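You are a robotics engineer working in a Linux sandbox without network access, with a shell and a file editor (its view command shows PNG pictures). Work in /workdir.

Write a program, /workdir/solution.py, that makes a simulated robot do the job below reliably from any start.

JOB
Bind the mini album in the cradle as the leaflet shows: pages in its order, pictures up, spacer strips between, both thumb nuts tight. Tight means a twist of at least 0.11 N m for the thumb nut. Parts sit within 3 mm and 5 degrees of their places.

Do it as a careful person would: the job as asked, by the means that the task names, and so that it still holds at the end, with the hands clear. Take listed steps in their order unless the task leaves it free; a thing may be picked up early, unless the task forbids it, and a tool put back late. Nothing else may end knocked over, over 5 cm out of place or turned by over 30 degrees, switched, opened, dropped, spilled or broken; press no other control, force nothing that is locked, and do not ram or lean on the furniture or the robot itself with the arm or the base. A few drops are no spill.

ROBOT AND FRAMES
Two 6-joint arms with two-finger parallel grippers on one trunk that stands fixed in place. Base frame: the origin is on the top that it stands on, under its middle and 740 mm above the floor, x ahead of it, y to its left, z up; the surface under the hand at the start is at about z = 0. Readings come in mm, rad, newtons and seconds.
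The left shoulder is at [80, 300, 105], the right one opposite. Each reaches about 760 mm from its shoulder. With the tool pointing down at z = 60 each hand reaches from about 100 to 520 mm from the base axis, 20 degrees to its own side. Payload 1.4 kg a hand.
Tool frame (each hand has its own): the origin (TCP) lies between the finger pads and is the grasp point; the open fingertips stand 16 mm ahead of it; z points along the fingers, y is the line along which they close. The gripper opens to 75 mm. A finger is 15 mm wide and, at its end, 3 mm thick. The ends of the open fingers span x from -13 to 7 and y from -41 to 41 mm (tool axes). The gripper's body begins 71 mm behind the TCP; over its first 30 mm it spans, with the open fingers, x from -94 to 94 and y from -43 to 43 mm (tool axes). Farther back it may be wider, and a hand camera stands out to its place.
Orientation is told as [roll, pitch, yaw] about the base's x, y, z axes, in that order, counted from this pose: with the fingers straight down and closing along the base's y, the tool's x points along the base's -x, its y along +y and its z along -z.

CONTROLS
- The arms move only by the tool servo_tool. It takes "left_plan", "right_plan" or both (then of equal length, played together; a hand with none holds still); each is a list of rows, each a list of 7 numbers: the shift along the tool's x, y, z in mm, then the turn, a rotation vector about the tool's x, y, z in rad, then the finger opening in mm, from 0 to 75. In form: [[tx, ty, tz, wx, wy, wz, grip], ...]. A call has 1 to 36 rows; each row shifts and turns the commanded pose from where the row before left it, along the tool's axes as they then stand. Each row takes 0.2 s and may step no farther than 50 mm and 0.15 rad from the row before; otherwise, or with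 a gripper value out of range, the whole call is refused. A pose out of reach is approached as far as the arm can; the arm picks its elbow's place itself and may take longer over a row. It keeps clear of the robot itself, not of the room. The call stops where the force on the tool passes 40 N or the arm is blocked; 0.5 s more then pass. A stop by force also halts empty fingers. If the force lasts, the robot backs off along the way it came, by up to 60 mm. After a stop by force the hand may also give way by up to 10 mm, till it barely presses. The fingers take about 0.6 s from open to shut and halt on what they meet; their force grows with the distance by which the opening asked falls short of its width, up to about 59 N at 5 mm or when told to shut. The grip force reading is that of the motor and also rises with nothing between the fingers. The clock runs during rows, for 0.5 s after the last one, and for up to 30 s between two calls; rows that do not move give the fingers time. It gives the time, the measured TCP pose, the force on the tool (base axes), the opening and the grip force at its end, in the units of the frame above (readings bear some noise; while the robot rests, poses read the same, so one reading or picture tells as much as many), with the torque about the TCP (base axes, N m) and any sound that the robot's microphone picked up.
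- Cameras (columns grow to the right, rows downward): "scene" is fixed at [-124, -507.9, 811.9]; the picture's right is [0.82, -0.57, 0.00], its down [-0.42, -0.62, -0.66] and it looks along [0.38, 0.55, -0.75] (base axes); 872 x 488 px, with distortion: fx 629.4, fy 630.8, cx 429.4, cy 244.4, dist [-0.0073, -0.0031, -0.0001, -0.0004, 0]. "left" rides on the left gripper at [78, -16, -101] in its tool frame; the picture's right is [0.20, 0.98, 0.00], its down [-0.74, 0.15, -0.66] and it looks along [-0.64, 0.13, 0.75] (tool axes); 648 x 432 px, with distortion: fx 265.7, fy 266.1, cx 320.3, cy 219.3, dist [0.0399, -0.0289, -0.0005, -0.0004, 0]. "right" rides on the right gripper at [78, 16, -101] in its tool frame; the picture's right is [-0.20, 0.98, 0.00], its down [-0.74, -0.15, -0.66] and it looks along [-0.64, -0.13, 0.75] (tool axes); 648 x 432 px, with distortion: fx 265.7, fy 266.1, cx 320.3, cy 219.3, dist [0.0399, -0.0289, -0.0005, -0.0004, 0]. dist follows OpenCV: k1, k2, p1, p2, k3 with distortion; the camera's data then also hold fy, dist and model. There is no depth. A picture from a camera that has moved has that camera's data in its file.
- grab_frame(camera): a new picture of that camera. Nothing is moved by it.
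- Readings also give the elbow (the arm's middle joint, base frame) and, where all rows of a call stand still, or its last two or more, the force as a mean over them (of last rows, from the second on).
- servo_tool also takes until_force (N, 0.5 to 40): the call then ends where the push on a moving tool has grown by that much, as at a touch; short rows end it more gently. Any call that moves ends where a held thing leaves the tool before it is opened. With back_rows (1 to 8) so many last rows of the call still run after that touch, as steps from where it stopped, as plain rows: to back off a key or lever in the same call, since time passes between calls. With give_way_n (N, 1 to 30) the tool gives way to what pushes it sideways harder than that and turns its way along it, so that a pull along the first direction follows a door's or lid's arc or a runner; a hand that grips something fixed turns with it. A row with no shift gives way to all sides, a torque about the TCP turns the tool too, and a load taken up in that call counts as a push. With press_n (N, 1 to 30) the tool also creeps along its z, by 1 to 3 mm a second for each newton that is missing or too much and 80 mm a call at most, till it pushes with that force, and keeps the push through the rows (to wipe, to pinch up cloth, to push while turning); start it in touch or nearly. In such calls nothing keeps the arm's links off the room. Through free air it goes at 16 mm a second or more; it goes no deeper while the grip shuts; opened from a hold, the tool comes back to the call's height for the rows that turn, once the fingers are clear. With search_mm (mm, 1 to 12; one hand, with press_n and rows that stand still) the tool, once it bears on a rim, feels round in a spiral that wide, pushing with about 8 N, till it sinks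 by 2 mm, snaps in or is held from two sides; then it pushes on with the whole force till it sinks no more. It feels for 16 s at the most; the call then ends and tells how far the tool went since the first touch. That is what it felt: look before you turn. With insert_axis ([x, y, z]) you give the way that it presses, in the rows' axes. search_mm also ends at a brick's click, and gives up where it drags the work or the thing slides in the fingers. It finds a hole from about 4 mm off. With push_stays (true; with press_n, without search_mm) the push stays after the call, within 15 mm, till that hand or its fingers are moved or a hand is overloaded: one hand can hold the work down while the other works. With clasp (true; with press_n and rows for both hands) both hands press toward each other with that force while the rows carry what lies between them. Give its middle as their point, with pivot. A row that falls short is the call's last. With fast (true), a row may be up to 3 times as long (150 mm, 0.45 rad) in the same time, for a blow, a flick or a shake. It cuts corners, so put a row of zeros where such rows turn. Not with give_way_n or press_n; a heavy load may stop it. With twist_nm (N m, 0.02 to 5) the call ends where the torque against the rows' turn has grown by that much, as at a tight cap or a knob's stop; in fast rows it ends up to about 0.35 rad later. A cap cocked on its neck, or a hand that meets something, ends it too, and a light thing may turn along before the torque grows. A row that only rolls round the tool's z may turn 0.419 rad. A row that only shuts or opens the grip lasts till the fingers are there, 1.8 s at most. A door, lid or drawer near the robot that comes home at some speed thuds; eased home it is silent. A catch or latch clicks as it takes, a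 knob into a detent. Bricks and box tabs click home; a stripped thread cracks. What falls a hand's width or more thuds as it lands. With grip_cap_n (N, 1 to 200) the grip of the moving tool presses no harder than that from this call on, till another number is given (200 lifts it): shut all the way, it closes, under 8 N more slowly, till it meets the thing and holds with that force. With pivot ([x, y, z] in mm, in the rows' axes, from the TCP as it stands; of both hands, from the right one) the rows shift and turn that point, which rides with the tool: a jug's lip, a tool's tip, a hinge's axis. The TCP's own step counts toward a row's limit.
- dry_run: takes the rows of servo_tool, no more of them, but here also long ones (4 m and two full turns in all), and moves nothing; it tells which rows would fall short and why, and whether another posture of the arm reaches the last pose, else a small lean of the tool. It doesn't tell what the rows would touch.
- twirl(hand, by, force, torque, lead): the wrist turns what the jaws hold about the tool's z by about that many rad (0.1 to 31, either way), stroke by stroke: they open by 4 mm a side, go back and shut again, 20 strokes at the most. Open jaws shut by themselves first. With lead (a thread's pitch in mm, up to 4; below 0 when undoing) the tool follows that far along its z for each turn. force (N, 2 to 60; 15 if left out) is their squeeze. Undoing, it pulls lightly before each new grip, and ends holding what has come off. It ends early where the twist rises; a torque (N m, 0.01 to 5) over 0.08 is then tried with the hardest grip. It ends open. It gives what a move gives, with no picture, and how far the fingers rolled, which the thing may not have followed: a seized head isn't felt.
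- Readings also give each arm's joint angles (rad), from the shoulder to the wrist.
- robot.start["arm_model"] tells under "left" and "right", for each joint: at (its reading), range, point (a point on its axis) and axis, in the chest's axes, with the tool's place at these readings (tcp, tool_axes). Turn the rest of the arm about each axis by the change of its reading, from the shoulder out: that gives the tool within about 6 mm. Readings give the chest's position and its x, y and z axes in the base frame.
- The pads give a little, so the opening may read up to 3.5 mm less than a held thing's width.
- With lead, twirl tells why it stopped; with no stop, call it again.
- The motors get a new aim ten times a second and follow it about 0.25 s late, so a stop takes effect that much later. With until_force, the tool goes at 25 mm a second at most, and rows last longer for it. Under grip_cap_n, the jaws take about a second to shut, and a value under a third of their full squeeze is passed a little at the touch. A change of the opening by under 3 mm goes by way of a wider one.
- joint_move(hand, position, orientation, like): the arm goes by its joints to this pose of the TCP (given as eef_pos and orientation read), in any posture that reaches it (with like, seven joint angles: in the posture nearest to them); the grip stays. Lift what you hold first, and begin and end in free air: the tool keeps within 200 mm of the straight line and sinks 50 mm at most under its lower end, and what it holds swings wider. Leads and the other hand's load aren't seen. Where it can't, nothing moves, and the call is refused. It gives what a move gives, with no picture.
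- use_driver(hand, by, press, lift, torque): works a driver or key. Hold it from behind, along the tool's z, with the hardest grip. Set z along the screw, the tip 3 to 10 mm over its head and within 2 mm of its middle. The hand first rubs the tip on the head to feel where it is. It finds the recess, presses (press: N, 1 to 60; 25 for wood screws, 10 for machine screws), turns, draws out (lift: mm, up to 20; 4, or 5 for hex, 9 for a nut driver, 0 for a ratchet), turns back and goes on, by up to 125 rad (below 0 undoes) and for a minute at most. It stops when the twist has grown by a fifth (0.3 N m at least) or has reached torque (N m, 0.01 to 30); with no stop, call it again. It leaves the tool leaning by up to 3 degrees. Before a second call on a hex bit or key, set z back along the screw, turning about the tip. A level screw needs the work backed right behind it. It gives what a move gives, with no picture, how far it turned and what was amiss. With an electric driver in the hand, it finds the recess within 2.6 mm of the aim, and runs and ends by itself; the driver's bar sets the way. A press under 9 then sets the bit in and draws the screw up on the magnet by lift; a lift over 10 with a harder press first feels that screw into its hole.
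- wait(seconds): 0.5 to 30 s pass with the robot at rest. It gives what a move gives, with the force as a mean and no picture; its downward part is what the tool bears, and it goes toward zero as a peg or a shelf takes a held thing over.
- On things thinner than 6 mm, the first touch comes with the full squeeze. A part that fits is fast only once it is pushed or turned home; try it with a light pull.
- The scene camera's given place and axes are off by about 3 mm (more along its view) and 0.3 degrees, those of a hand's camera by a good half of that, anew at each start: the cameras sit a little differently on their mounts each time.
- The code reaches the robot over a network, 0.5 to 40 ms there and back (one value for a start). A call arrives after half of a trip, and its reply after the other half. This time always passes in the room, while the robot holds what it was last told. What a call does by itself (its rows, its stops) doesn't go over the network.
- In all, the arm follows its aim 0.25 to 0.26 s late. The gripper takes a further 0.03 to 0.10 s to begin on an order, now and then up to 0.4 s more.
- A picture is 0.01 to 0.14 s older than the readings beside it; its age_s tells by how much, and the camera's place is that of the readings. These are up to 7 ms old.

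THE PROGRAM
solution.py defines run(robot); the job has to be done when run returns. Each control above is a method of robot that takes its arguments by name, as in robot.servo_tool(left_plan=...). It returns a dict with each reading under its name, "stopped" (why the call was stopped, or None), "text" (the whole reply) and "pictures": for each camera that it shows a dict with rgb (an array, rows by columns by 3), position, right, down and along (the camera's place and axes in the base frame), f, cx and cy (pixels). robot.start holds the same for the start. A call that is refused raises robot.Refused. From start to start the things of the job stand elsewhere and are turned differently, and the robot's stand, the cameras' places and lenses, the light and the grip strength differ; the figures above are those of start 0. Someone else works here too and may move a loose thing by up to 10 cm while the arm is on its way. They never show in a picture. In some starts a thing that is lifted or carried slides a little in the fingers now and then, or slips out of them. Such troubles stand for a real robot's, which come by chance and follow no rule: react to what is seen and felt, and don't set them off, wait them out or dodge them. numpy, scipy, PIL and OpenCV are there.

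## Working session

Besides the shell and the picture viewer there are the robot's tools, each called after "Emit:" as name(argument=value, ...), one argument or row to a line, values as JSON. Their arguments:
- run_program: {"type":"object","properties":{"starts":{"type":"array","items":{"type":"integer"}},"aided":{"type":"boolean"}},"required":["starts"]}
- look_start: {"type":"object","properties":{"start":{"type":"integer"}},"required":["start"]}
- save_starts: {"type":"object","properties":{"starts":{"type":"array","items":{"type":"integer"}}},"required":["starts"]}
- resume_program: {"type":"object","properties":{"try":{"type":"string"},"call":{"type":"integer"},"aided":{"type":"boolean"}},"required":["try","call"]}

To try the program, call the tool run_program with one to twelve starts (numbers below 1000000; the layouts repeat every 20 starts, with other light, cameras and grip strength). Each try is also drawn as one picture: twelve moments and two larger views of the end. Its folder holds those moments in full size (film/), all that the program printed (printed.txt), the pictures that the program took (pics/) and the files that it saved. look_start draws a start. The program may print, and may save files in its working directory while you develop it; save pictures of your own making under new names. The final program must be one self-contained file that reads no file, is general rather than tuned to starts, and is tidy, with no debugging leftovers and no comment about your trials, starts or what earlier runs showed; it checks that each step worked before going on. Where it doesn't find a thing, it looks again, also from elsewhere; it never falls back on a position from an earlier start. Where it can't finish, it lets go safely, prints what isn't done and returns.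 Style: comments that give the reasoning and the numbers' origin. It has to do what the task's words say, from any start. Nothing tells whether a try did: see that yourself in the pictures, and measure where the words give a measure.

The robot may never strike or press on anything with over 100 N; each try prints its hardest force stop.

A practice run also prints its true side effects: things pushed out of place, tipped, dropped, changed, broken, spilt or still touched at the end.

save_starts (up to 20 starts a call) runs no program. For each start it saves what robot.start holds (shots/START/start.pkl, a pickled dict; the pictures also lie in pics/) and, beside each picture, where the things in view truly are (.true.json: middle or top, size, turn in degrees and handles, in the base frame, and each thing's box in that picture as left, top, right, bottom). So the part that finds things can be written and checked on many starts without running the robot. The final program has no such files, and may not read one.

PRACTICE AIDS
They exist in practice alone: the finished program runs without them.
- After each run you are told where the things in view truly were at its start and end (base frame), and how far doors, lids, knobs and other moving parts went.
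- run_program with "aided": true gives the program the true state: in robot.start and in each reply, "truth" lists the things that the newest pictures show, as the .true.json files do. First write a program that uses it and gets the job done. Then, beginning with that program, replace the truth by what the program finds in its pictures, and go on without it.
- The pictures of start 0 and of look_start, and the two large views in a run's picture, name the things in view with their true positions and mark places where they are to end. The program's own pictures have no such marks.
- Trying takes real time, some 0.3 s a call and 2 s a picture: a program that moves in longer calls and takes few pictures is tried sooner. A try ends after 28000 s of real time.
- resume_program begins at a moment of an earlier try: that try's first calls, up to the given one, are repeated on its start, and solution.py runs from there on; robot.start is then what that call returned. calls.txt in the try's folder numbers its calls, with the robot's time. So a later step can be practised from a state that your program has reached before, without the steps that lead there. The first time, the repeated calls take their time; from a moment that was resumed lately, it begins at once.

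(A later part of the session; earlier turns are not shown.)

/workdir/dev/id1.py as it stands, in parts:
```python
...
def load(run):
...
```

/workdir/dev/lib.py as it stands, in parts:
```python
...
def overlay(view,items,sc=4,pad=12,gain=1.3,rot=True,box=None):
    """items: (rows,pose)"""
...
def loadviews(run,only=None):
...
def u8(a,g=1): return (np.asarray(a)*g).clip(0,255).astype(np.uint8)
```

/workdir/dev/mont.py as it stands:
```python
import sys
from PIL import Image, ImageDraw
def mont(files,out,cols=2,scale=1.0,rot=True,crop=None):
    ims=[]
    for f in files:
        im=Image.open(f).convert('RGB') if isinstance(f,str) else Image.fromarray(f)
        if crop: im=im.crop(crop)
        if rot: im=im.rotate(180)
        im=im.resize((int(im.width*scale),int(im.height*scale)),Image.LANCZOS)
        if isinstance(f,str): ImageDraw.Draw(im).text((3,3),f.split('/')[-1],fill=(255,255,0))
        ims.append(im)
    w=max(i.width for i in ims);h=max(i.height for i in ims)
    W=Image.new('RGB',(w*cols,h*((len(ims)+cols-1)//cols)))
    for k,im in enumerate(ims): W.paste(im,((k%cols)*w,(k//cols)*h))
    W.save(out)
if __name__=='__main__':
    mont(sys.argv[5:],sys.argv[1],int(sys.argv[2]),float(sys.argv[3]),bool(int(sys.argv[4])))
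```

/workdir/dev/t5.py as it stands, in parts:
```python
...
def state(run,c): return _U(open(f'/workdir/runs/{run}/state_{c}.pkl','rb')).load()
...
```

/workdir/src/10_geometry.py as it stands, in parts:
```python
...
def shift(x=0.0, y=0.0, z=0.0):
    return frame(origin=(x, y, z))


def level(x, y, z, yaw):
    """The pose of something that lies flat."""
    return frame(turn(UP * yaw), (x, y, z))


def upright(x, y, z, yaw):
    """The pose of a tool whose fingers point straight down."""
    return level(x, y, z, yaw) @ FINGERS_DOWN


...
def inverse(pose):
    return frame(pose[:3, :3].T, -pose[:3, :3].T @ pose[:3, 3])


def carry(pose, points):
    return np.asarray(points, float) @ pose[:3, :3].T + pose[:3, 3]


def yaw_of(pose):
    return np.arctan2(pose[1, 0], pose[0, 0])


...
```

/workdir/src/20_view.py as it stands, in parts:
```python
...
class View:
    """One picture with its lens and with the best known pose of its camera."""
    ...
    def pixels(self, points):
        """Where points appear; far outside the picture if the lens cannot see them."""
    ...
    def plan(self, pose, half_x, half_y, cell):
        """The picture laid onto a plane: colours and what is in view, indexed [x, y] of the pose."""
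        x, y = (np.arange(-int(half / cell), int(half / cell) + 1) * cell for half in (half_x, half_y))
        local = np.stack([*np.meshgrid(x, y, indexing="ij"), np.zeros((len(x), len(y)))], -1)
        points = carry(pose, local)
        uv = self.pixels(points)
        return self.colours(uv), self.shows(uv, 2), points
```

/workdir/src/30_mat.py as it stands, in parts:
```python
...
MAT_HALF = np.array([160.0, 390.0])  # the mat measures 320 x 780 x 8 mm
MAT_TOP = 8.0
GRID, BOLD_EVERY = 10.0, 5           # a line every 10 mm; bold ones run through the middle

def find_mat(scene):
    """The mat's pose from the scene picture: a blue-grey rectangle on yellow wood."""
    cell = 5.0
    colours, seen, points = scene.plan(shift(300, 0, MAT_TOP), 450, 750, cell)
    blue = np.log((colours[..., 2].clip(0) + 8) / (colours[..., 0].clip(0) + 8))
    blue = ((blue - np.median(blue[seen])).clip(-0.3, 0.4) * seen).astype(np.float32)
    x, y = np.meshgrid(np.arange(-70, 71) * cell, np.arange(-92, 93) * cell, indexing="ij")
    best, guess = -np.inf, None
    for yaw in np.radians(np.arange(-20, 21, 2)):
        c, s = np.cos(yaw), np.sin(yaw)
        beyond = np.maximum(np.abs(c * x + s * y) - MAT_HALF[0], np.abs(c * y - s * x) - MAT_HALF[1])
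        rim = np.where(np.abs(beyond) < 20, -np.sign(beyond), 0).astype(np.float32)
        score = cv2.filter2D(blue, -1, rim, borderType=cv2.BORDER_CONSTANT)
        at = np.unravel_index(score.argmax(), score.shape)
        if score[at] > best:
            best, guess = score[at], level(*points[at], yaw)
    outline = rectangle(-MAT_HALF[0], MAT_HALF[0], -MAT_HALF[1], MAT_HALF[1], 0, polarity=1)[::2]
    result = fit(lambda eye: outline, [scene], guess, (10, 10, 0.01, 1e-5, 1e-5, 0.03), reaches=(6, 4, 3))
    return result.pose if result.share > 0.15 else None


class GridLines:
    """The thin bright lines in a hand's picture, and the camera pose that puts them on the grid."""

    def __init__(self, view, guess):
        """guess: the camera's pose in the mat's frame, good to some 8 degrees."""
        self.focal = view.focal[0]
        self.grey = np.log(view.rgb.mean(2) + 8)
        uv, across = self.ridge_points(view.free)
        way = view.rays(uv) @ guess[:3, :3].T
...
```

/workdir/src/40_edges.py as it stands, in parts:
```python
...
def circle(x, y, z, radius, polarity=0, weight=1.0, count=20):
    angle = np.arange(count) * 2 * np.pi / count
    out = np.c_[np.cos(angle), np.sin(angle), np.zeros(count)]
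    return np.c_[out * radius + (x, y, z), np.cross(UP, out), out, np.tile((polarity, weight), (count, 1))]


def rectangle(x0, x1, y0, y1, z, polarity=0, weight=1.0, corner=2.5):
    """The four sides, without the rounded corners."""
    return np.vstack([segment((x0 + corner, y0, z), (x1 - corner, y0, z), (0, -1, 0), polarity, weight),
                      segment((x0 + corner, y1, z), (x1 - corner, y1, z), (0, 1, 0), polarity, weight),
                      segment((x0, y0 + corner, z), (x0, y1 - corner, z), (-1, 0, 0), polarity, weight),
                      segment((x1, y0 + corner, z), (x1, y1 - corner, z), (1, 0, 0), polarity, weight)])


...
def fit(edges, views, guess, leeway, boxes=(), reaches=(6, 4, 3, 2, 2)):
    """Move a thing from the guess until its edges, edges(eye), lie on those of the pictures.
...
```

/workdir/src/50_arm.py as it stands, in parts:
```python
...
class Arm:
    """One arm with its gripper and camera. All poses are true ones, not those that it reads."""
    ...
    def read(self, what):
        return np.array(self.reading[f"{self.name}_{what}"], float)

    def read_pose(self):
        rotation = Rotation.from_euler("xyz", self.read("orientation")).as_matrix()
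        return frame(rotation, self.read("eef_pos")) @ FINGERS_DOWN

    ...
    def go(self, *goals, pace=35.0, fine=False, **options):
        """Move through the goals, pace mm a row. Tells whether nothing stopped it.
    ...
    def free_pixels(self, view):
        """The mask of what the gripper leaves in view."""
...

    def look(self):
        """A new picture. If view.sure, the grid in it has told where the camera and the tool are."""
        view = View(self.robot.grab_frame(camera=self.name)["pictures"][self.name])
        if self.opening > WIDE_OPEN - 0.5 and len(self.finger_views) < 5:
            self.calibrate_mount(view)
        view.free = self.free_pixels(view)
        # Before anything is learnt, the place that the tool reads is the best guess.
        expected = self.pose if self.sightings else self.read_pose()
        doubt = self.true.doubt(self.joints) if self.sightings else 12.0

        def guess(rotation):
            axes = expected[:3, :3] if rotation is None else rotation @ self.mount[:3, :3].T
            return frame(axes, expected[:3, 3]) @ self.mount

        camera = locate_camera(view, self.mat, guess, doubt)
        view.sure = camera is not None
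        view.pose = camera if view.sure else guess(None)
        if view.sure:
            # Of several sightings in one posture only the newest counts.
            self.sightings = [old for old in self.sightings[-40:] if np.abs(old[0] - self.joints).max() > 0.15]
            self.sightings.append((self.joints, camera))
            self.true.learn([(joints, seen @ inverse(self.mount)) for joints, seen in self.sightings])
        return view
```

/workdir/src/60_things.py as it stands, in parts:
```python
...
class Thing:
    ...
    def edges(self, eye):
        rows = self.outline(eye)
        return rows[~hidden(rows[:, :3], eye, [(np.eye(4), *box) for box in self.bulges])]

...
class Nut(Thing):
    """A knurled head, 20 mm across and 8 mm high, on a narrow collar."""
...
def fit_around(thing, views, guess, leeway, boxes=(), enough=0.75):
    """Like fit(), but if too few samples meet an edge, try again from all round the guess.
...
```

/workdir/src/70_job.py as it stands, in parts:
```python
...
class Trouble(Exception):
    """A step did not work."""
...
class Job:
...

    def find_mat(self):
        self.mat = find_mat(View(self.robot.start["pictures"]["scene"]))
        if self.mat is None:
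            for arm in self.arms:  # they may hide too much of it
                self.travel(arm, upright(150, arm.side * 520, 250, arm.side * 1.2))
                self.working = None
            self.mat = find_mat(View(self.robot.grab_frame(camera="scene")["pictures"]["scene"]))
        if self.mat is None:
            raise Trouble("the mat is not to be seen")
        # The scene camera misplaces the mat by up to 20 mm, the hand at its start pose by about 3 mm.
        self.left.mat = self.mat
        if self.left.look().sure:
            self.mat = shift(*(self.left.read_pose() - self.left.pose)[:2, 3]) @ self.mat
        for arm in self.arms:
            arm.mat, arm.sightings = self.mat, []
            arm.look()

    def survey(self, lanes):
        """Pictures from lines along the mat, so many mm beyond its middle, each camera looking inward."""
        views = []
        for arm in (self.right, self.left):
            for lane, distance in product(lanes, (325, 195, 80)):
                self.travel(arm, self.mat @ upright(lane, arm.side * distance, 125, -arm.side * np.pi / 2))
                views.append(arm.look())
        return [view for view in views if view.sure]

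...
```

View /workdir/pics/t12.png

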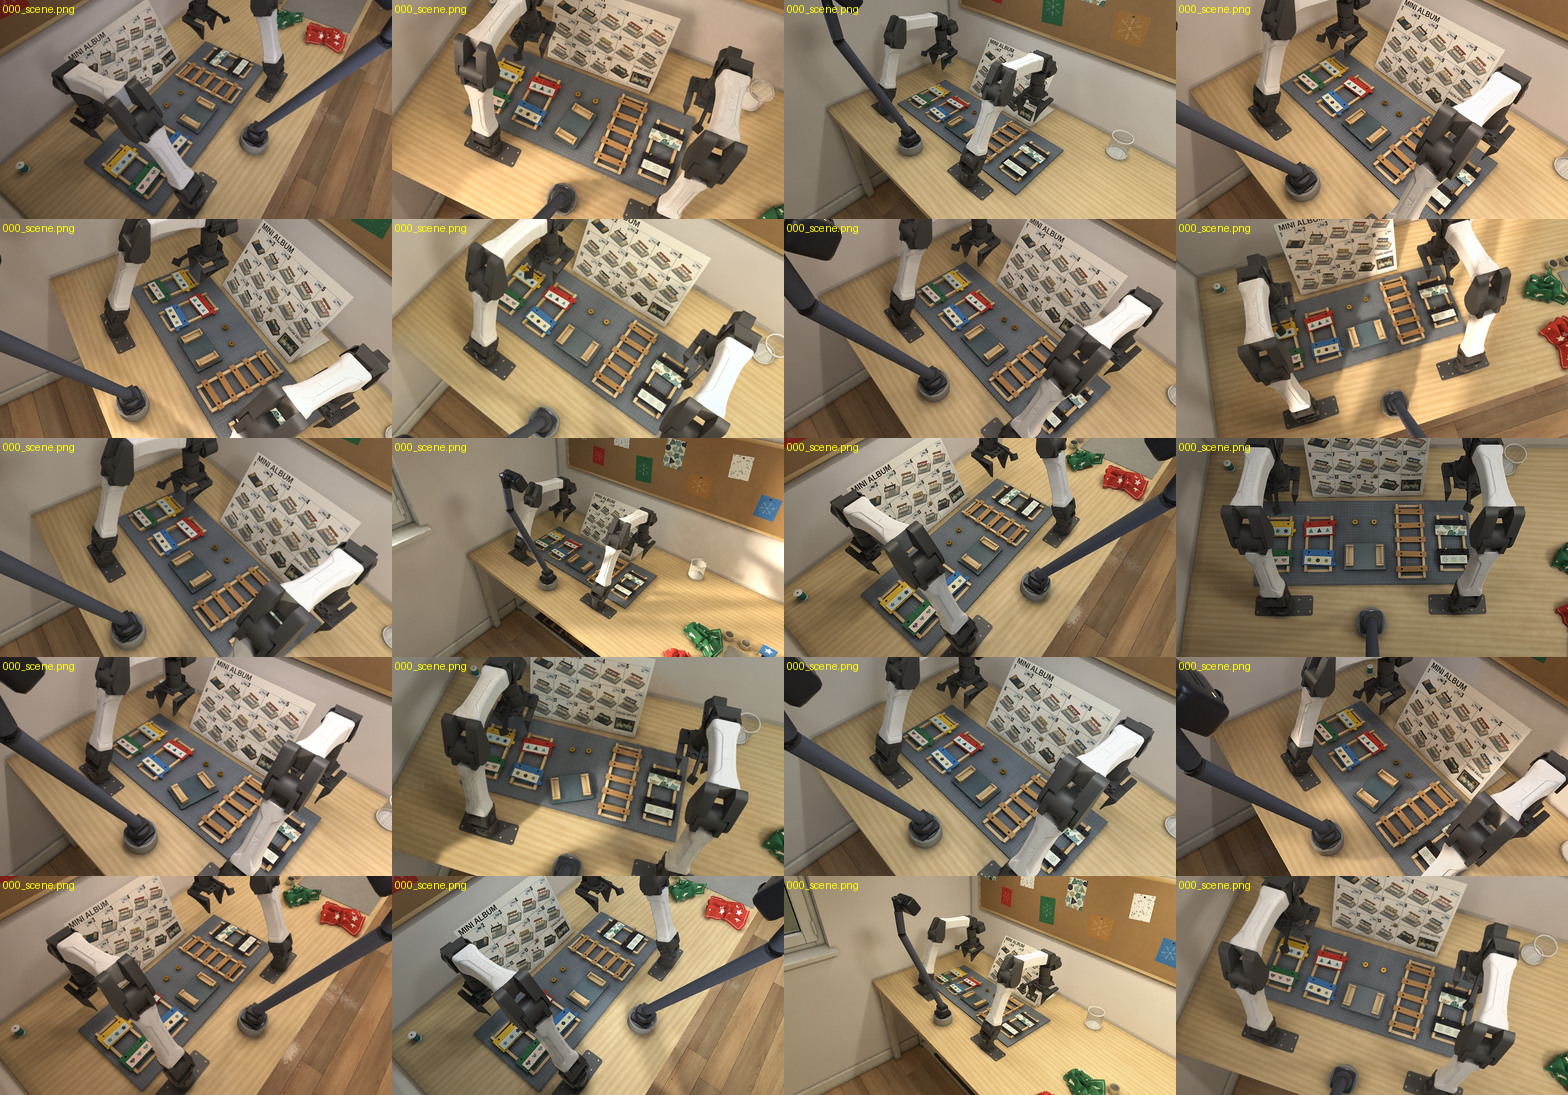

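View /workdir/pics/t13.png

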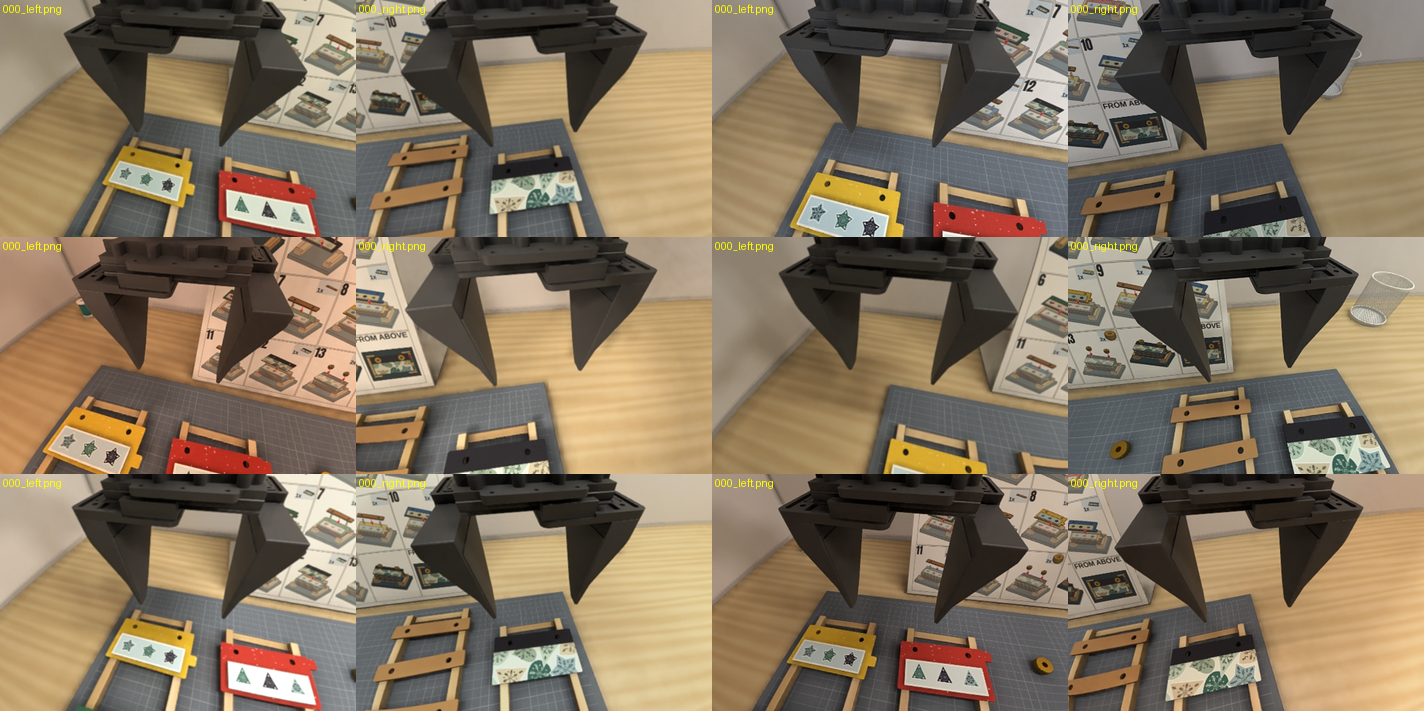

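```bash
cd /workdir; python - <<'EOF'
import re
p='src/30_mat.py'; s=open(p).read()
a=s.index('def find_mat(scene):'); b=s.index('class GridLines')
new='''MAT_OUTLINE = None


def find_mat(scene, hands):
    """The mat's pose: a blue-grey rectangle on yellow wood.

    The arms may hide both its ends from the scene camera, but then their own cameras see them.
    """
    cell, blue = 5.0, 0.0
    for view in (scene, *hands):
        colours, seen, points = view.plan(shift(300, 0, MAT_TOP), 450, 750, cell)
        ratio = np.log((colours[..., 2].clip(0) + 8) / (colours[..., 0].clip(0) + 8))
        # The mat is bluer than the wood by about 0.7, and the wood fills at least half of each view.
        blue = blue + (ratio - np.percentile(ratio[seen], 25) - 0.35).clip(-0.3, 0.3) * seen
    x, y = np.meshgrid(np.arange(-70, 71) * cell, np.arange(-92, 93) * cell, indexing="ij")
    best, guess = -np.inf, None
    for yaw in np.radians(np.arange(-20, 21, 2)):
        c, s = np.cos(yaw), np.sin(yaw)
        beyond = np.maximum(np.abs(c * x + s * y) - MAT_HALF[0], np.abs(c * y - s * x) - MAT_HALF[1])
        rim = np.where(np.abs(beyond) < 20, -np.sign(beyond), 0).astype(np.float32)
        score = cv2.filter2D(np.float32(blue), -1, rim, borderType=cv2.BORDER_CONSTANT)
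        at = np.unravel_index(score.argmax(), score.shape)
        if score[at] > best:
            best, guess = score[at], level(*points[at], yaw)
    return fit(mat_edges, [scene], guess, (10, 10, 0.01, 1e-5, 1e-5, 0.03), reaches=(6, 4, 3))


def mat_edges(eye):
    return rectangle(-MAT_HALF[0], MAT_HALF[0], -MAT_HALF[1], MAT_HALF[1], 0, polarity=1)[::2]


'''.replace('MAT_OUTLINE = None\n\n\n','')
open(p,'w').write(s[:a]+new+s[b:])
p='src/50_arm.py'; s=open(p).read()
s=s.replace('''    def look(self):
''','''    def mask_in(self, scene):
        """Mark what the arm hides from the scene camera; its links are up to 120 mm thick, its gripper 190."""
        pose = self.read_pose()
        corners = np.array([self.chain.points[0] * (1, 1, 0), self.chain.points[1], self.read("elbow"),
                            carry(pose, (0, 0, -210)), carry(pose, (0, 0, -70))])
        for a, b, radius in zip(corners, corners[1:], (60, 60, 60, 95)):
            for point in np.linspace(a, b, 10):
                size = radius * scene.focal[0] / np.linalg.norm(point - scene.eye)
                cv2.circle(scene.free, scene.pixels(point).astype(int).tolist(), int(size), 0, -1)

    def look(self):
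''')
open(p,'w').write(s)
EOF
cat > dev/t9.py <<'EOF'
from lib import *
import json,os,time
class Mock:
    def __init__(s,start): s.start=start
    def grab_frame(s,camera): return s.start
def truth(n):
    d=json.load(open(f'/workdir/shots/{n}/pics/000_scene.true.json')); t=d['things'] if isinstance(d,dict) else d
    P=[]
    for f in ('scene','left','right'):
        d=json.load(open(f'/workdir/shots/{n}/pics/000_{f}.true.json')); P+=d['things'] if isinstance(d,dict) else d
    r=[x['centre'] for x in P if x['name']=='drying rest' and x['centre'][1]<-200]
    return np.array(r[0][:2])+(10,315)
if __name__=='__main__':
  ims=[]
  for n in sorted(map(int,os.listdir('/workdir/shots'))):
    st=pickle.load(open(f'/workdir/shots/{n}/start.pkl','rb')); rb=Mock(st); arms=[Arm(rb,h) for h in('left','right')]
    sc=View(st['pictures']['scene']); hs=[]
    for a in arms:
        a.mask_in(sc); v=View(st['pictures'][a.name]); v.free=a.free_pixels(v); hs.append(v)
    r=find_mat(sc,hs); t=truth(n)
    print(n,t,(r.pose[:2,3]-t).round(),'%.1f'%np.degrees(yaw_of(r.pose)),'%.2f'%r.share,r.count,flush=True)
    if n in(43,100,102,103,107,109): ims.append(u8(sc.rgb*(0.4+0.6*sc.free[...,None])))
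  mont(ims,'/workdir/pics/t14.png',3,0.55,False)
EOF
cd dev; time python t9.py | column -c 200
```

```text
bash: column: command not found
Traceback (most recent call last):
  File "/workdir/dev/t9.py", line 21, in <module>
    print(n,t,(r.pose[:2,3]-t).round(),'%.1f'%np.degrees(yaw_of(r.pose)),'%.2f'%r.share,r.count,flush=True)
    ~~~~~^^^^^^^^^^^^^^^^^^^^^^^^^^^^^^^^^^^^^^^^^^^^^^^^^^^^^^^^^^^^^^^^^^^^^^^^^^^^^^^^^^^^^^^^^^^^^^^^^^
BrokenPipeError: [Errno 32] Broken pipe
Exception ignored on flushing sys.stdout:
BrokenPipeError: [Errno 32] Broken pipe

real	0m1.498s
user	0m0.950s
sys	0m0.249s
```

```bash
cd /workdir/dev; time python t9.py | paste - - -
```

```text
0 [290.  20.] [-3. -4.] -0.2 1.00 275	1 [290.  70.] [-18.  -4.] 0.3 0.76 292	2 [300.  70.] [ -12. -142.] -0.0 1.00 237
3 [340.  20.] [-0.  0.] -0.1 1.00 231	4 [340.  70.] [-10.  -6.] 0.1 0.88 318	5 [340.  70.] [ -4. -11.] 0.4 1.00 245
6 [290.  20.] [-6.  9.] -0.1 1.00 237	7 [340.  20.] [3. 5.] -0.1 1.00 232	8 [340.  70.] [-5.  2.] -0.1 0.99 245
9 [290. -30.] [-2.  4.] -1.5 0.41 231	10 [290.  20.] [5. 0.] 0.0 1.00 218	11 [290.  20.] [-2.  1.] -0.5 1.00 289
12 [290.  20.] [-1. -0.] -0.1 0.87 299	13 [340.  70.] [-9. -7.] 0.3 0.86 275	14 [290.  20.] [-10.   8.] -0.5 0.77 336
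15 [290.  70.] [-3.  0.] 0.3 1.00 215	16 [290.  20.] [3. 5.] -0.1 1.00 215	17 [290.  20.] [ 1. -5.] 0.7 0.44 218
18 [290.  20.] [-6. -1.] -0.1 1.00 232	19 [290.  20.] [-10.  -1.] 0.1 0.84 292	43 [340.  20.] [-4. -0.] 0.1 1.00 230
100 [290.  20.] [-6.  4.] 0.1 0.89 328	101 [290.  70.] [-6.  1.] 0.3 0.65 233	102 [300.  70.] [ -13. -157.] 0.1 0.94 361
103 [340.  20.] [-2.  6.] -0.1 0.98 296	104 [340.  70.] [-2. -9.] -0.1 1.00 251	105 [340.  70.] [-2.  5.] -0.0 1.00 226
106 [290.  20.] [-3.  1.] 0.3 0.86 296	107 [340.  20.] [0. 1.] 0.0 0.96 252	108 [340.  70.] [-5. -2.] 0.4 0.99 258
109 [290. -30.] [-7. -2.] -0.0 0.85 343	110 [290.  20.] [-6.  7.] -0.1 0.82 335	111 [290.  20.] [-4. -5.] 0.1 1.00 215
112 [290.  20.] [-7.  4.] 0.0 1.00 298	113 [340.  70.] [-4.  3.] 0.3 1.00 250	114 [290.  20.] [-1. -2.] -0.1 0.90 296
115 [290.  70.] [6. 6.] -0.4 0.77 234	116 [290.  20.] [-3. -2.] -0.1 0.99 331	117 [290.  20.] [-7.  8.] -0.2 0.99 340
118 [290.  20.] [ 1. -1.] 0.9 0.51 322	119 [290.  20.] [6. 2.] -1.2 0.44 337	120 [290.  20.] [-5.  5.] -0.0 0.92 255
121 [290.  70.] [-0.  1.] -0.0 0.55 275	122 [300.  70.] [  -8. -155.] 0.5 0.62 237	123 [340.  20.] [-5. -1.] 0.2 0.99 302
124 [340.  70.] [1. 1.] -0.3 0.60 268	125 [340.  70.] [-6.  2.] -0.2 0.92 254	126 [290.  20.] [ 1. -6.] -0.2 0.92 299
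127 [340.  20.] [-1. -8.] 0.1 0.79 338	128 [340.  70.] [-4. -5.] -0.1 0.75 225	129 [290. -30.] [-1.  9.] 0.0 0.94 308
130 [290.  20.] [-4. -4.] 0.3 0.86 292	131 [290.  20.] [-2.  3.] -0.1 1.00 285	132 [290.  20.] [-6.  4.] 0.3 0.88 299
133 [340.  70.] [-11.  -1.] 0.2 1.00 241	134 [290.  20.] [ 2. -4.] 0.3 0.81 336	135 [290.  70.] [ 3. -1.] -0.2 1.00 269
136 [290.  20.] [-9. -1.] -0.1 0.90 319	137 [290.  20.] [-8.  3.] 0.1 1.00 304	138 [290.  20.] [-25. -27.] 0.1 0.87 323
139 [290.  20.] [-1. -0.] 0.0 0.99 219	140 [290.  20.] [-10.   6.] 0.1 0.87 287	141 [290.  70.] [-5. -1.] 0.3 0.95 238
142 [300.  70.] [  -6. -150.] 0.1 0.66 216	143 [340.  20.] [-4. -3.] 0.1 1.00 238	144 [340.  70.] [-5. -3.] -0.1 0.66 271
145 [340.  70.] [-8. -1.] 0.0 0.87 280	146 [290.  20.] [0. 5.] -0.2 1.00 233	147 [340.  20.] [-8.  1.] 0.2 0.85 298
148 [340.  70.] [-3. -1.] 0.2 1.00 247	149 [290. -30.] [-4. -7.] -0.1 0.97 233	150 [290.  20.] [4. 0.] 0.2 1.00 218
151 [290.  20.] [-2.  2.] -0.2 0.72 287	152 [290.  20.] [2. 5.] -0.0 1.00 216	153 [340.  70.] [-3. -1.] -0.1 0.61 261
154 [290.  20.] [-4. -9.] 0.1 0.85 301	155 [290.  70.] [-6.  1.] -0.0 0.58 353	156 [290.  20.] [-5.  2.] 0.6 0.48 339
157 [290.  20.] [-1. -5.] 0.0 0.86 290	158 [290.  20.] [-3.  5.] -0.1 0.61 217	
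real	0m15.249s
user	0m14.921s
sys	0m0.351s
```

View /workdir/pics/t14.png

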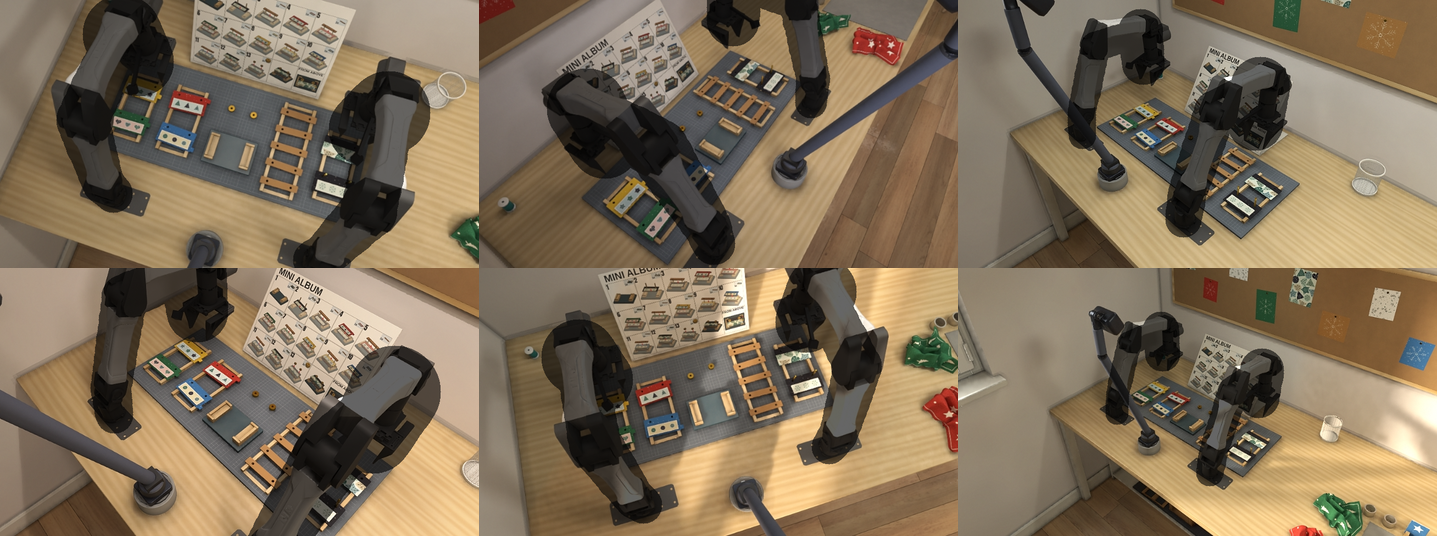

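```bash
cd /workdir; python - <<'EOF'
p='src/30_mat.py'; s=open(p).read()
s=s.replace('''    return fit(mat_edges, [scene], guess, (10, 10, 0.01, 1e-5, 1e-5, 0.03), reaches=(6, 4, 3))


def mat_edges(eye):
    return rectangle(-MAT_HALF[0], MAT_HALF[0], -MAT_HALF[1], MAT_HALF[1], 0, polarity=1)[::2]

''','''    result = fit(mat_edges, [scene], guess, (10, 10, 0.01, 1e-5, 1e-5, 0.03), reaches=(6, 4, 3))
    return result.pose if result.share > 0.3 else None


def settle_mat(mat, view):
    """The bold lines repeat every 50 mm; the mat's outline in a hand's picture tells which one is the middle."""
    def edges_met(pose):
        result = fit(mat_edges, [view], pose, (1, 1, 0.01, 1e-5, 1e-5, 1e-5), reaches=(3, 2))
        return result.share * result.count

    return max((mat @ shift(x, y) for x, y in product(np.array([0, -1, 1]) * GRID * BOLD_EVERY, repeat=2)), key=edges_met)

''')
s=s.replace('''def find_mat(scene, hands):''','''def mat_edges(eye):
    return rectangle(-MAT_HALF[0], MAT_HALF[0], -MAT_HALF[1], MAT_HALF[1], 0, polarity=1)[::2]


def find_mat(scene, hands):''')
open(p,'w').write(s)
p='src/70_job.py'; s=open(p).read()
a=s.index('    def find_mat(self):'); b=s.index('    def survey(self')
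new='''    def see_mat(self, pictures):
        scene, hands = View(pictures["scene"]), [View(pictures[arm.name]) for arm in self.arms]
        for arm, view in zip(self.arms, hands):
            arm.mask_in(scene)
            view.free = arm.free_pixels(view)
        return find_mat(scene, hands)

    def find_mat(self):
        mat = self.see_mat(self.robot.start["pictures"])
        if mat is None:
            for arm in self.arms:  # from higher up and farther out they see more of it, and hide less
                arm.go(upright(330, arm.side * 420, 230, 0))
            mat = self.see_mat({name: self.robot.grab_frame(camera=name)["pictures"][name]
                                for name in ("scene", "left", "right")})
        if mat is None:
            raise Trouble("the mat is not to be seen")
        # The scene camera misplaces the mat by up to 30 mm, a hand at its start pose by about 3 mm.
        for arm in self.arms:
            arm.mat = mat
            view = arm.look()
            if view.sure:
                mat = shift(*(arm.read_pose() - arm.pose)[:2, 3]) @ settle_mat(mat, view)
                break
        self.mat = mat
        for arm in self.arms:
            arm.mat, arm.sightings = mat, []
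            arm.look()

'''
open(p,'w').write(s[:a]+new+s[b:])
EOF
cat > dev/t10.py <<'EOF'
from t9 import *
for n in sorted(map(int,os.listdir('/workdir/shots')))[int(sys.argv[1])::2]:
    st=pickle.load(open(f'/workdir/shots/{n}/start.pkl','rb')); rb=Mock(st); j=Job(rb); j.find_mat(); t=truth(n) if n%20!=2 else np.array([290,-80])
    print(n,(j.mat[:2,3]-t).round(),'%.1f'%np.degrees(yaw_of(j.mat)),[(a.pose-a.read_pose())[:3,3].round().astype(int).tolist() if a.sightings else None for a in j.arms],flush=True)
EOF
cd dev; time (OMP_NUM_THREADS=1 python t10.py 0 > /tmp/a0 & OMP_NUM_THREADS=1 python t10.py 1 > /tmp/a1; wait); cat /tmp/a0 /tmp/a1 | sort -n | paste - -
```

```text
0 [-1.  1.] -0.2 [[0, 0, 1], [-2, 0, 0]]	1 [ 1. -0.] 0.3 [[0, 0, 0], [2, 1, 1]]
2 [-1.  1.] -0.0 [[0, 0, -1], [-1, 1, 0]]	3 [-0.  0.] -0.1 [[0, 0, 0], [-1, 1, 1]]
4 [ 0. -0.] 0.1 [[0, 0, 0], [1, 0, 0]]	5 [1. 0.] 0.4 [[0, 0, 0], [3, 2, 0]]
6 [-2.  1.] -0.1 [[-1, 0, 1], [-4, 1, 0]]	7 [ 0. -0.] -0.1 [[0, 0, 0], [-1, 0, 1]]
8 [-1. -0.] -0.1 [[0, 0, 0], [-2, 1, 0]]	9 [-8.  3.] -1.5 [[0, 0, 0], [-15, 0, 0]]
10 [0. 0.] 0.0 [[0, 0, 0], [-1, 1, 1]]	11 [-2.  1.] -0.5 [[0, 0, 1], [-5, 1, 0]]
12 [-0. -0.] -0.1 [[0, 0, 0], [-1, 0, 1]]	13 [ 2. -0.] 0.3 [[0, 0, 1], [4, 1, 0]]
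14 [-3.  0.] -0.5 [[-1, 0, 1], [-6, 0, 0]]	15 [ 1. -1.] 0.3 [[0, 0, 0], [3, 1, 0]]
16 [-0.  1.] -0.1 [[0, 0, 1], [-2, 2, 0]]	17 [ 4. -1.] 0.7 [[0, 0, 1], [7, 0, 1]]
18 [-1.  1.] -0.1 [[0, 0, 0], [-2, 2, 1]]	19 [ 1. -1.] 0.1 [[0, 0, 0], [1, 0, 0]]
43 [1. 0.] 0.1 [[0, 0, 0], [1, 1, 1]]	100 [1. 0.] 0.1 [[0, 0, 0], [1, 1, 0]]
101 [1. 0.] 0.3 [[-1, 0, 0], [2, 1, 1]]	102 [-0.  0.] 0.1 [[0, 0, 0], [0, 1, 0]]
103 [-0.  1.] -0.1 [[0, 0, 1], [-1, 1, 1]]	104 [-1. -1.] -0.1 [[0, 0, 0], [-2, 0, 0]]
105 [-0.  1.] -0.0 [[0, 0, 0], [0, 2, 0]]	106 [1. 0.] 0.3 [[0, 0, 1], [2, 2, 0]]
107 [ 0. -0.] 0.0 [[0, 0, 0], [1, 0, 0]]	108 [ 2. -1.] 0.4 [[0, 0, 0], [4, 1, 0]]
109 [-0. -0.] -0.0 [[0, 0, 0], [-1, -1, 0]]	110 [-1.  0.] -0.1 [[0, 0, 0], [-3, 1, 1]]
111 [1. 0.] 0.1 [[0, 0, 1], [0, 1, 0]]	112 [ 0. -0.] 0.0 [[0, 0, 0], [0, 1, 2]]
113 [2. 0.] 0.3 [[0, 0, 0], [4, 1, 0]]	114 [0. 0.] -0.1 [[0, 0, 1], [-1, 1, 0]]
115 [-2.  1.] -0.4 [[0, 0, 0], [-4, 1, 1]]	116 [-0.  1.] -0.1 [[0, 0, 1], [-2, 2, 1]]
117 [-1.  0.] -0.2 [[0, 0, 0], [-3, 0, 1]]	118 [ 4. -1.] 0.9 [[0, 0, 0], [8, 3, 1]]
119 [-5.  2.] -1.2 [[0, 0, 0], [-12, 0, 0]]	120 [0. 0.] -0.0 [[0, 0, 0], [-1, 1, 0]]
121 [-0.  1.] -0.0 [[0, 0, 1], [-1, 1, 1]]	122 [ 2. -1.] 0.5 [[0, 0, -1], [5, 1, 1]]
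123 [1. 1.] 0.2 [[0, 0, 0], [1, 2, 0]]	124 [-2.  0.] -0.3 [[0, 0, 1], [-4, 0, 0]]
125 [-1.  1.] -0.2 [[0, 0, 1], [-2, 2, 1]]	126 [-1.  1.] -0.2 [[0, 0, 1], [-3, 1, 1]]
127 [ 1. -1.] 0.1 [[0, 0, 0], [2, 0, 1]]	128 [-1. -0.] -0.1 [[0, 0, 0], [-2, 1, 0]]
129 [ 1. -1.] 0.0 [[0, 0, 1], [0, 0, 0]]	130 [ 0. -0.] 0.3 [[0, 0, 0], [0, 1, 0]]
131 [-0.  0.] -0.1 [[0, 0, 0], [-1, 1, 0]]	132 [ 1. -0.] 0.3 [[0, 0, 0], [2, 1, 1]]
133 [1. 0.] 0.2 [[0, 0, 0], [3, 1, 1]]	134 [ 2. -1.] 0.3 [[0, 0, 0], [3, 1, 1]]
135 [-1.  0.] -0.2 [[0, 0, 0], [-3, 1, 0]]	136 [-0.  0.] -0.1 [[0, 0, 1], [-2, 2, 1]]
137 [ 0. -0.] 0.1 [[-1, 0, 0], [1, 0, 1]]	138 [0. 1.] 0.1 [[0, 0, 0], [0, 3, 1]]
139 [ 1. -0.] 0.0 [[0, 0, 1], [0, 0, 0]]	140 [1. 0.] 0.1 [[0, 0, 0], [0, 1, 1]]
141 [0. 0.] 0.3 [[-1, 0, 0], [1, 1, 1]]	142 [1. 0.] 0.1 [[1, 0, -1], [1, 0, 1]]
143 [-0.  1.] 0.1 [[0, 0, 0], [0, 2, 0]]	144 [-1. -1.] -0.1 [[0, 0, 0], [-1, -1, 0]]
145 [0. 0.] 0.0 [[0, 0, 0], [0, 2, 0]]	146 [-1.  1.] -0.2 [[0, 0, 1], [-3, 2, 1]]
147 [ 1. -1.] 0.2 [[0, 0, 1], [2, 0, 1]]	148 [ 0. -1.] 0.2 [[0, 0, 0], [2, 0, 0]]
149 [ 0. -0.] -0.1 [[0, 0, 0], [0, 0, 0]]	150 [ 1. -0.] 0.2 [[0, 0, 0], [1, 1, 0]]
151 [-1.  1.] -0.2 [[0, 0, 0], [-3, 1, 0]]	152 [-0.  0.] -0.0 [[0, 0, 1], [-1, 1, 1]]
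153 [1. 1.] -0.1 [[0, 0, 1], [0, 2, 1]]	154 [ 1. -1.] 0.1 [[0, 0, 1], [1, 1, 0]]
155 [-2.  0.] -0.0 [[-1, 0, 1], [-2, 1, 1]]	156 [ 3. -1.] 0.6 [[0, 0, 1], [5, 2, 1]]
157 [ 0. -0.] 0.0 [[0, 0, 0], [0, 0, 1]]	158 [-1.  1.] -0.1 [[0, 0, 0], [-2, 2, 0]]
real	0m28.878s
user	0m53.976s
sys	0m2.093s
```

```bash
cd /workdir; sed -i 's/(10, 10, 0.01, 1e-5, 1e-5, 0.03), reaches=(6, 4, 3))/(10, 10, 0.01, 1e-5, 1e-5, 0.03), reaches=(12, 9, 6, 4, 3))/' src/30_mat.py; cd dev; python - <<'EOF'
from t9 import *
out=[]
for n in sorted(map(int,os.listdir('/workdir/shots'))):
    st=pickle.load(open(f'/workdir/shots/{n}/start.pkl','rb')); rb=Mock(st); j=Job(rb); m=j.see_mat(st['pictures']); t=truth(n) if n%20!=2 else np.array([290,-80])
    sc=View(st['pictures']['scene']); [a.mask_in(sc) for a in j.arms]
    out.append((n,*(m[:2,3]-t),np.degrees(yaw_of(m)),fit(mat_edges,[sc],m,(10, 10, 0.01, 1e-5, 1e-5, 0.03),reaches=(3,)).share))
out=np.array(out); print(np.abs(out).max(0),out.min(0)); print(out[(np.abs(out[:,3])>0.45)|(out[:,4]<0.6)|(np.abs(out[:,1:3]).max(1)>14)])
EOF
```

```text
[158.    24.89  27.24   0.7    1.  ] [  0.   -24.89 -27.24  -0.49   0.48]
[[  1.   -18.07  -4.49   0.3    0.76]
 [ 11.    -2.23   1.23  -0.45   1.  ]
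 [ 14.    -9.85  11.91  -0.49   0.69]
 [118.     0.47  -1.05   0.7    0.48]
 [121.    -0.35   0.7   -0.05   0.54]
 [122.     2.13  -5.25   0.49   0.61]
 [138.   -24.89 -27.24   0.1    0.87]
 [155.    -6.02   0.58  -0.04   0.58]
 [158.    -3.14   5.    -0.09   0.58]]
```

```bash
cd /workdir; grep -n -B14 -A22 -m1 TROUBLE runs/035_start44/notes.txt | cut -c1-220; cat dev/t5.py
```

```text
541-#255 c616 764s nut True 2 0.85 132 [34.54 20.72 36.14] [34.73 20.62 55.17]
542-#255 c616 764s true ([300.0, 35.0, 74.0], 122.0, 0, [68.0, 80.0])
543-#255 c618 774s STOP servo_tool stopped in row 27 (left hand): the torque grew by the amount asked; the commanded pose is now the measured one
544-#255 c618 774s turned [-0.02 -0.03 -0.06] [-2.7 3.7 -0.2] -2.93
545-#256 c620 775s nut True 2 0.95 132 [34.65 20.43 36.37] [34.97 19.56 55.32]
546-#256 c620 775s true ([299.0, 35.0, 74.0], -62.0, 0, [68.0, 80.0])
547-#257 c622 778s nut True 2 0.85 132 [35.05 19.92 35.59] [34.55 18.93 54. ]
548-#257 c622 778s true ([299.0, 35.0, 74.0], -62.0, 0, [68.0, 80.0])
549-#258 c624 779s nut True 2 0.83 132 [35.03 19.83 35.6 ] [35.15 19.72 55.2 ]
550-#258 c624 779s true ([299.0, 35.0, 74.0], -62.0, 0, [68.0, 80.0])
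551-#258 c626 782s STOP servo_tool stopped in row 4 (left hand): the torque grew by the amount asked; the commanded pose is now the measured one
552-#258 c626 782s turned [ 0.04 -0.01 -0.09] [ 3.5 -3.8 2.6] 0.03
553-#259 c630 785s nut True 2 0.76 132 [36.71 18.3 39.42] [34.45 19.06 78.6 ]
554-#259 c630 785s true ([299.0, 35.0, 74.0], -64.0, 0, [68.0, 80.0])
555:#259 c630 785s TROUBLE the thumb nut did not come down tight
556-#265 c647 808s cradle 0.74 293 [-0.32 4.84 -0.01 0.01 -0. 0.16]
557-#265 c647 808s left on album thumb nut 0.93 126 [ 0.99 -2.24 -3.81 2.49 1.41 0. ]
558-#265 c647 808s found [('thumb nut', [299.0, 35.0, 67.0])]
559-#266 c649 811s nut True 1 0.91 66 [39.33 19.04 36.44] [38.28 20.6 75.22]
560-#266 c649 811s TROUBLE the thumb nut is not on its post
561-#272 c666 833s cradle 0.73 316 [-0.05 -4.98 0.08 0. -0.03 -0.1 ]
562-#272 c666 833s left on album thumb nut 0.71 132 [ 0.79 0.9 3.95 -0.71 1.23 0.01]
563-#272 c666 833s found [('thumb nut', [300.0, 31.0, 72.0])]
564-#273 c668 836s nut True 1 0.95 66 [33.65 18.28 38.16] [35.77 20.5 79.76]
565-#273 c668 836s true ([299.0, 35.0, 74.0], -64.0, 0, [68.0, 80.0])
566-#274 c670 840s nut True 2 0.89 132 [34.46 19.18 36.15] [33.58 17.19 76.22]
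567-#274 c670 840s true ([299.0, 35.0, 74.0], -64.0, 0, [68.0, 80.0])
568-#275 c672 842s nut True 2 0.94 132 [34.57 19.38 35.89] [34.51 19.18 57.09]
569-#275 c672 842s true ([299.0, 35.0, 74.0], -64.0, 0, [68.0, 80.0])
570-#276 c674 843s nut True 2 0.91 132 [34.53 19.33 35.96] [34.61 19.37 54.83]
571-#276 c674 843s true ([299.0, 35.0, 74.0], -64.0, 0, [68.0, 80.0])
572-#276 c676 846s STOP servo_tool stopped in row 3 (left hand): the torque grew by the amount asked; the commanded pose is now the measured one
573-#276 c676 846s turned [ 0.11 0.02 -0.16] [ 3. -4.1 2.5] 0.09
574-#277 c678 847s nut True 2 0.83 132 [34.71 19.75 35.46] [34.95 19.79 52.98]
575-#277 c678 847s true ([299.0, 35.0, 74.0], -69.0, 0, [68.0, 80.0])
576-#278 c680 848s nut True 2 0.85 132 [34.71 19.76 35.43] [34.3 19.45 53.55]
577-#278 c680 848s true ([299.0, 35.0, 74.0], -69.0, 0, [68.0, 80.0])
from lib import *
import pickle
exec(open('/workdir/dev/hooks.py').read().split("ROBOT = None")[0])
class _U(pickle.Unpickler):
    def persistent_load(self, pid): return None if pid in('@robot','@none') else globals()[pid]
def state(run,c): return _U(open(f'/workdir/runs/{run}/state_{c}.pkl','rb')).load()
if __name__=='__main__':
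    run='032_start20'; job=state(run,313); V=loadviews(run,{135,139,140,142})
    A=job.album; top=A.parts[-1]; print(A.pose, job.mat)
    ims=[]
    for k in (135,139,140,142):
        v=V[k]; print(k,v.eye,v.tool[:3,3]); 
        if k==139: print([ (t['name'],t['centre'],t['yaw'],t['tilt'],t['foot_top_z']) for t in v.truth if 'cover' in t['name'] or 'cradle' in t['name'] or 'nut' in t['name']])
        nut=job.nuts[0]; pn=A.pose@shift(35,19,41); pt=A.place_of(top,32.6)
        items=[(top.edges(carry(inverse(pt),v.eye)),pt),(A.marks(carry(inverse(A.pose),v.eye),35),A.pose),(nut.edges(carry(inverse(pn),v.eye)),pn)]
        im=overlay(v,items,sc=3); ims.append(im); print(im.shape)
    h=max(i.shape[0] for i in ims); w=max(i.shape[1] for i in ims)
    ims=[np.pad(i,((0,h-i.shape[0]),(0,w-i.shape[1]),(0,0))) for i in ims]
    cv2.imwrite('/workdir/pics/t5.png',np.vstack([np.hstack(ims[:2]),np.hstack(ims[2:])])[...,::-1])
```

```bash
cd /workdir/dev; python - <<'EOF'
from t5 import *
import os
run='035_start44'; print(sorted(f for f in os.listdir('/workdir/runs/'+run) if f.startswith('state')))
job=state(run,max(c for c in (int(f[6:-4]) for f in os.listdir('/workdir/runs/'+run) if f.startswith('state')) if c<616))
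V=loadviews(run,set(range(253,268)))
A=job.album; nut=Nut(); pn=level(*carry(A.pose,(35.03,19.83,35.6)),0)
print(A.pose)
for k in range(253,260): print(k,V[k].eye,V[k].where, V[k].sure)
for vs in ([256,258],[256,259],[259],[258,259]):
    r=fit(nut.edges,[V[k] for k in vs],pn,(2.1,2.1,2.1,.002,.002,.002)); r2=fit_around(nut,[V[k] for k in vs],pn,(2.1,2.1,2.1,.002,.002,.002))
    print(vs,carry(inverse(A.pose),r.pose[:3,3]),r.share,carry(inverse(A.pose),r2.pose[:3,3]),r2.share)
ims=[]
pb=level(*carry(A.pose,(36.71,18.3,39.42)),0)
for k in (256,258,259):
    v=V[k]; ims.append(overlay(v,[(nut.edges(carry(inverse(p),v.eye)),p) for p in (pn,pb)],sc=6,pad=14))
h=max(i.shape[0] for i in ims); ims=[np.pad(i,((0,h-i.shape[0]),(0,0),(0,0))) for i in ims]
cv2.imwrite('/workdir/pics/t5.png',np.hstack(ims)[...,::-1])
EOF
```

```text
['state_122.pkl', 'state_175.pkl', 'state_20.pkl', 'state_204.pkl', 'state_235.pkl', 'state_264.pkl', 'state_305.pkl', 'state_330.pkl', 'state_354.pkl', 'state_379.pkl', 'state_503.pkl', 'state_61.pkl', 'state_688.pkl', 'state_714.pkl', 'state_90.pkl']
[[ -0.     1.    -0.   281.99]
 [ -1.    -0.    -0.    69.3 ]
 [ -0.     0.     1.    31.61]
 [  0.     0.     0.     1.  ]]
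253 [269.61 -38.94 187.26] see_nut<_logged_nut True
254 [360.91  88.71 186.72] see_nut<_logged_nut True
255 [269.28 -40.14 186.39] see_nut<_logged_nut True
256 [346.02 101.49 186.06] see_nut<_logged_nut True
257 [269.09 -40.65 185.14] see_nut<_logged_nut True
258 [269.04 -40.51 186.65] see_nut<_logged_nut True
259 [265.98 -38.69 210.11] see_nut<_logged_nut True
[256, 258] [35.01 18.   35.61] 0.8409090909090909 [35.01 18.   35.61] 0.8409090909090909
[256, 259] [34.8  17.98 35.79] 0.7045454545454546 [36.67 16.47 39.41] 0.75
[259] [34.35 17.12 35.67] 0.9090909090909091 [34.35 17.12 35.67] 0.9090909090909091
[258, 259] [35.1  17.58 36.22] 0.7878787878787878 [35.1  17.58 36.22] 0.7878787878787878
```

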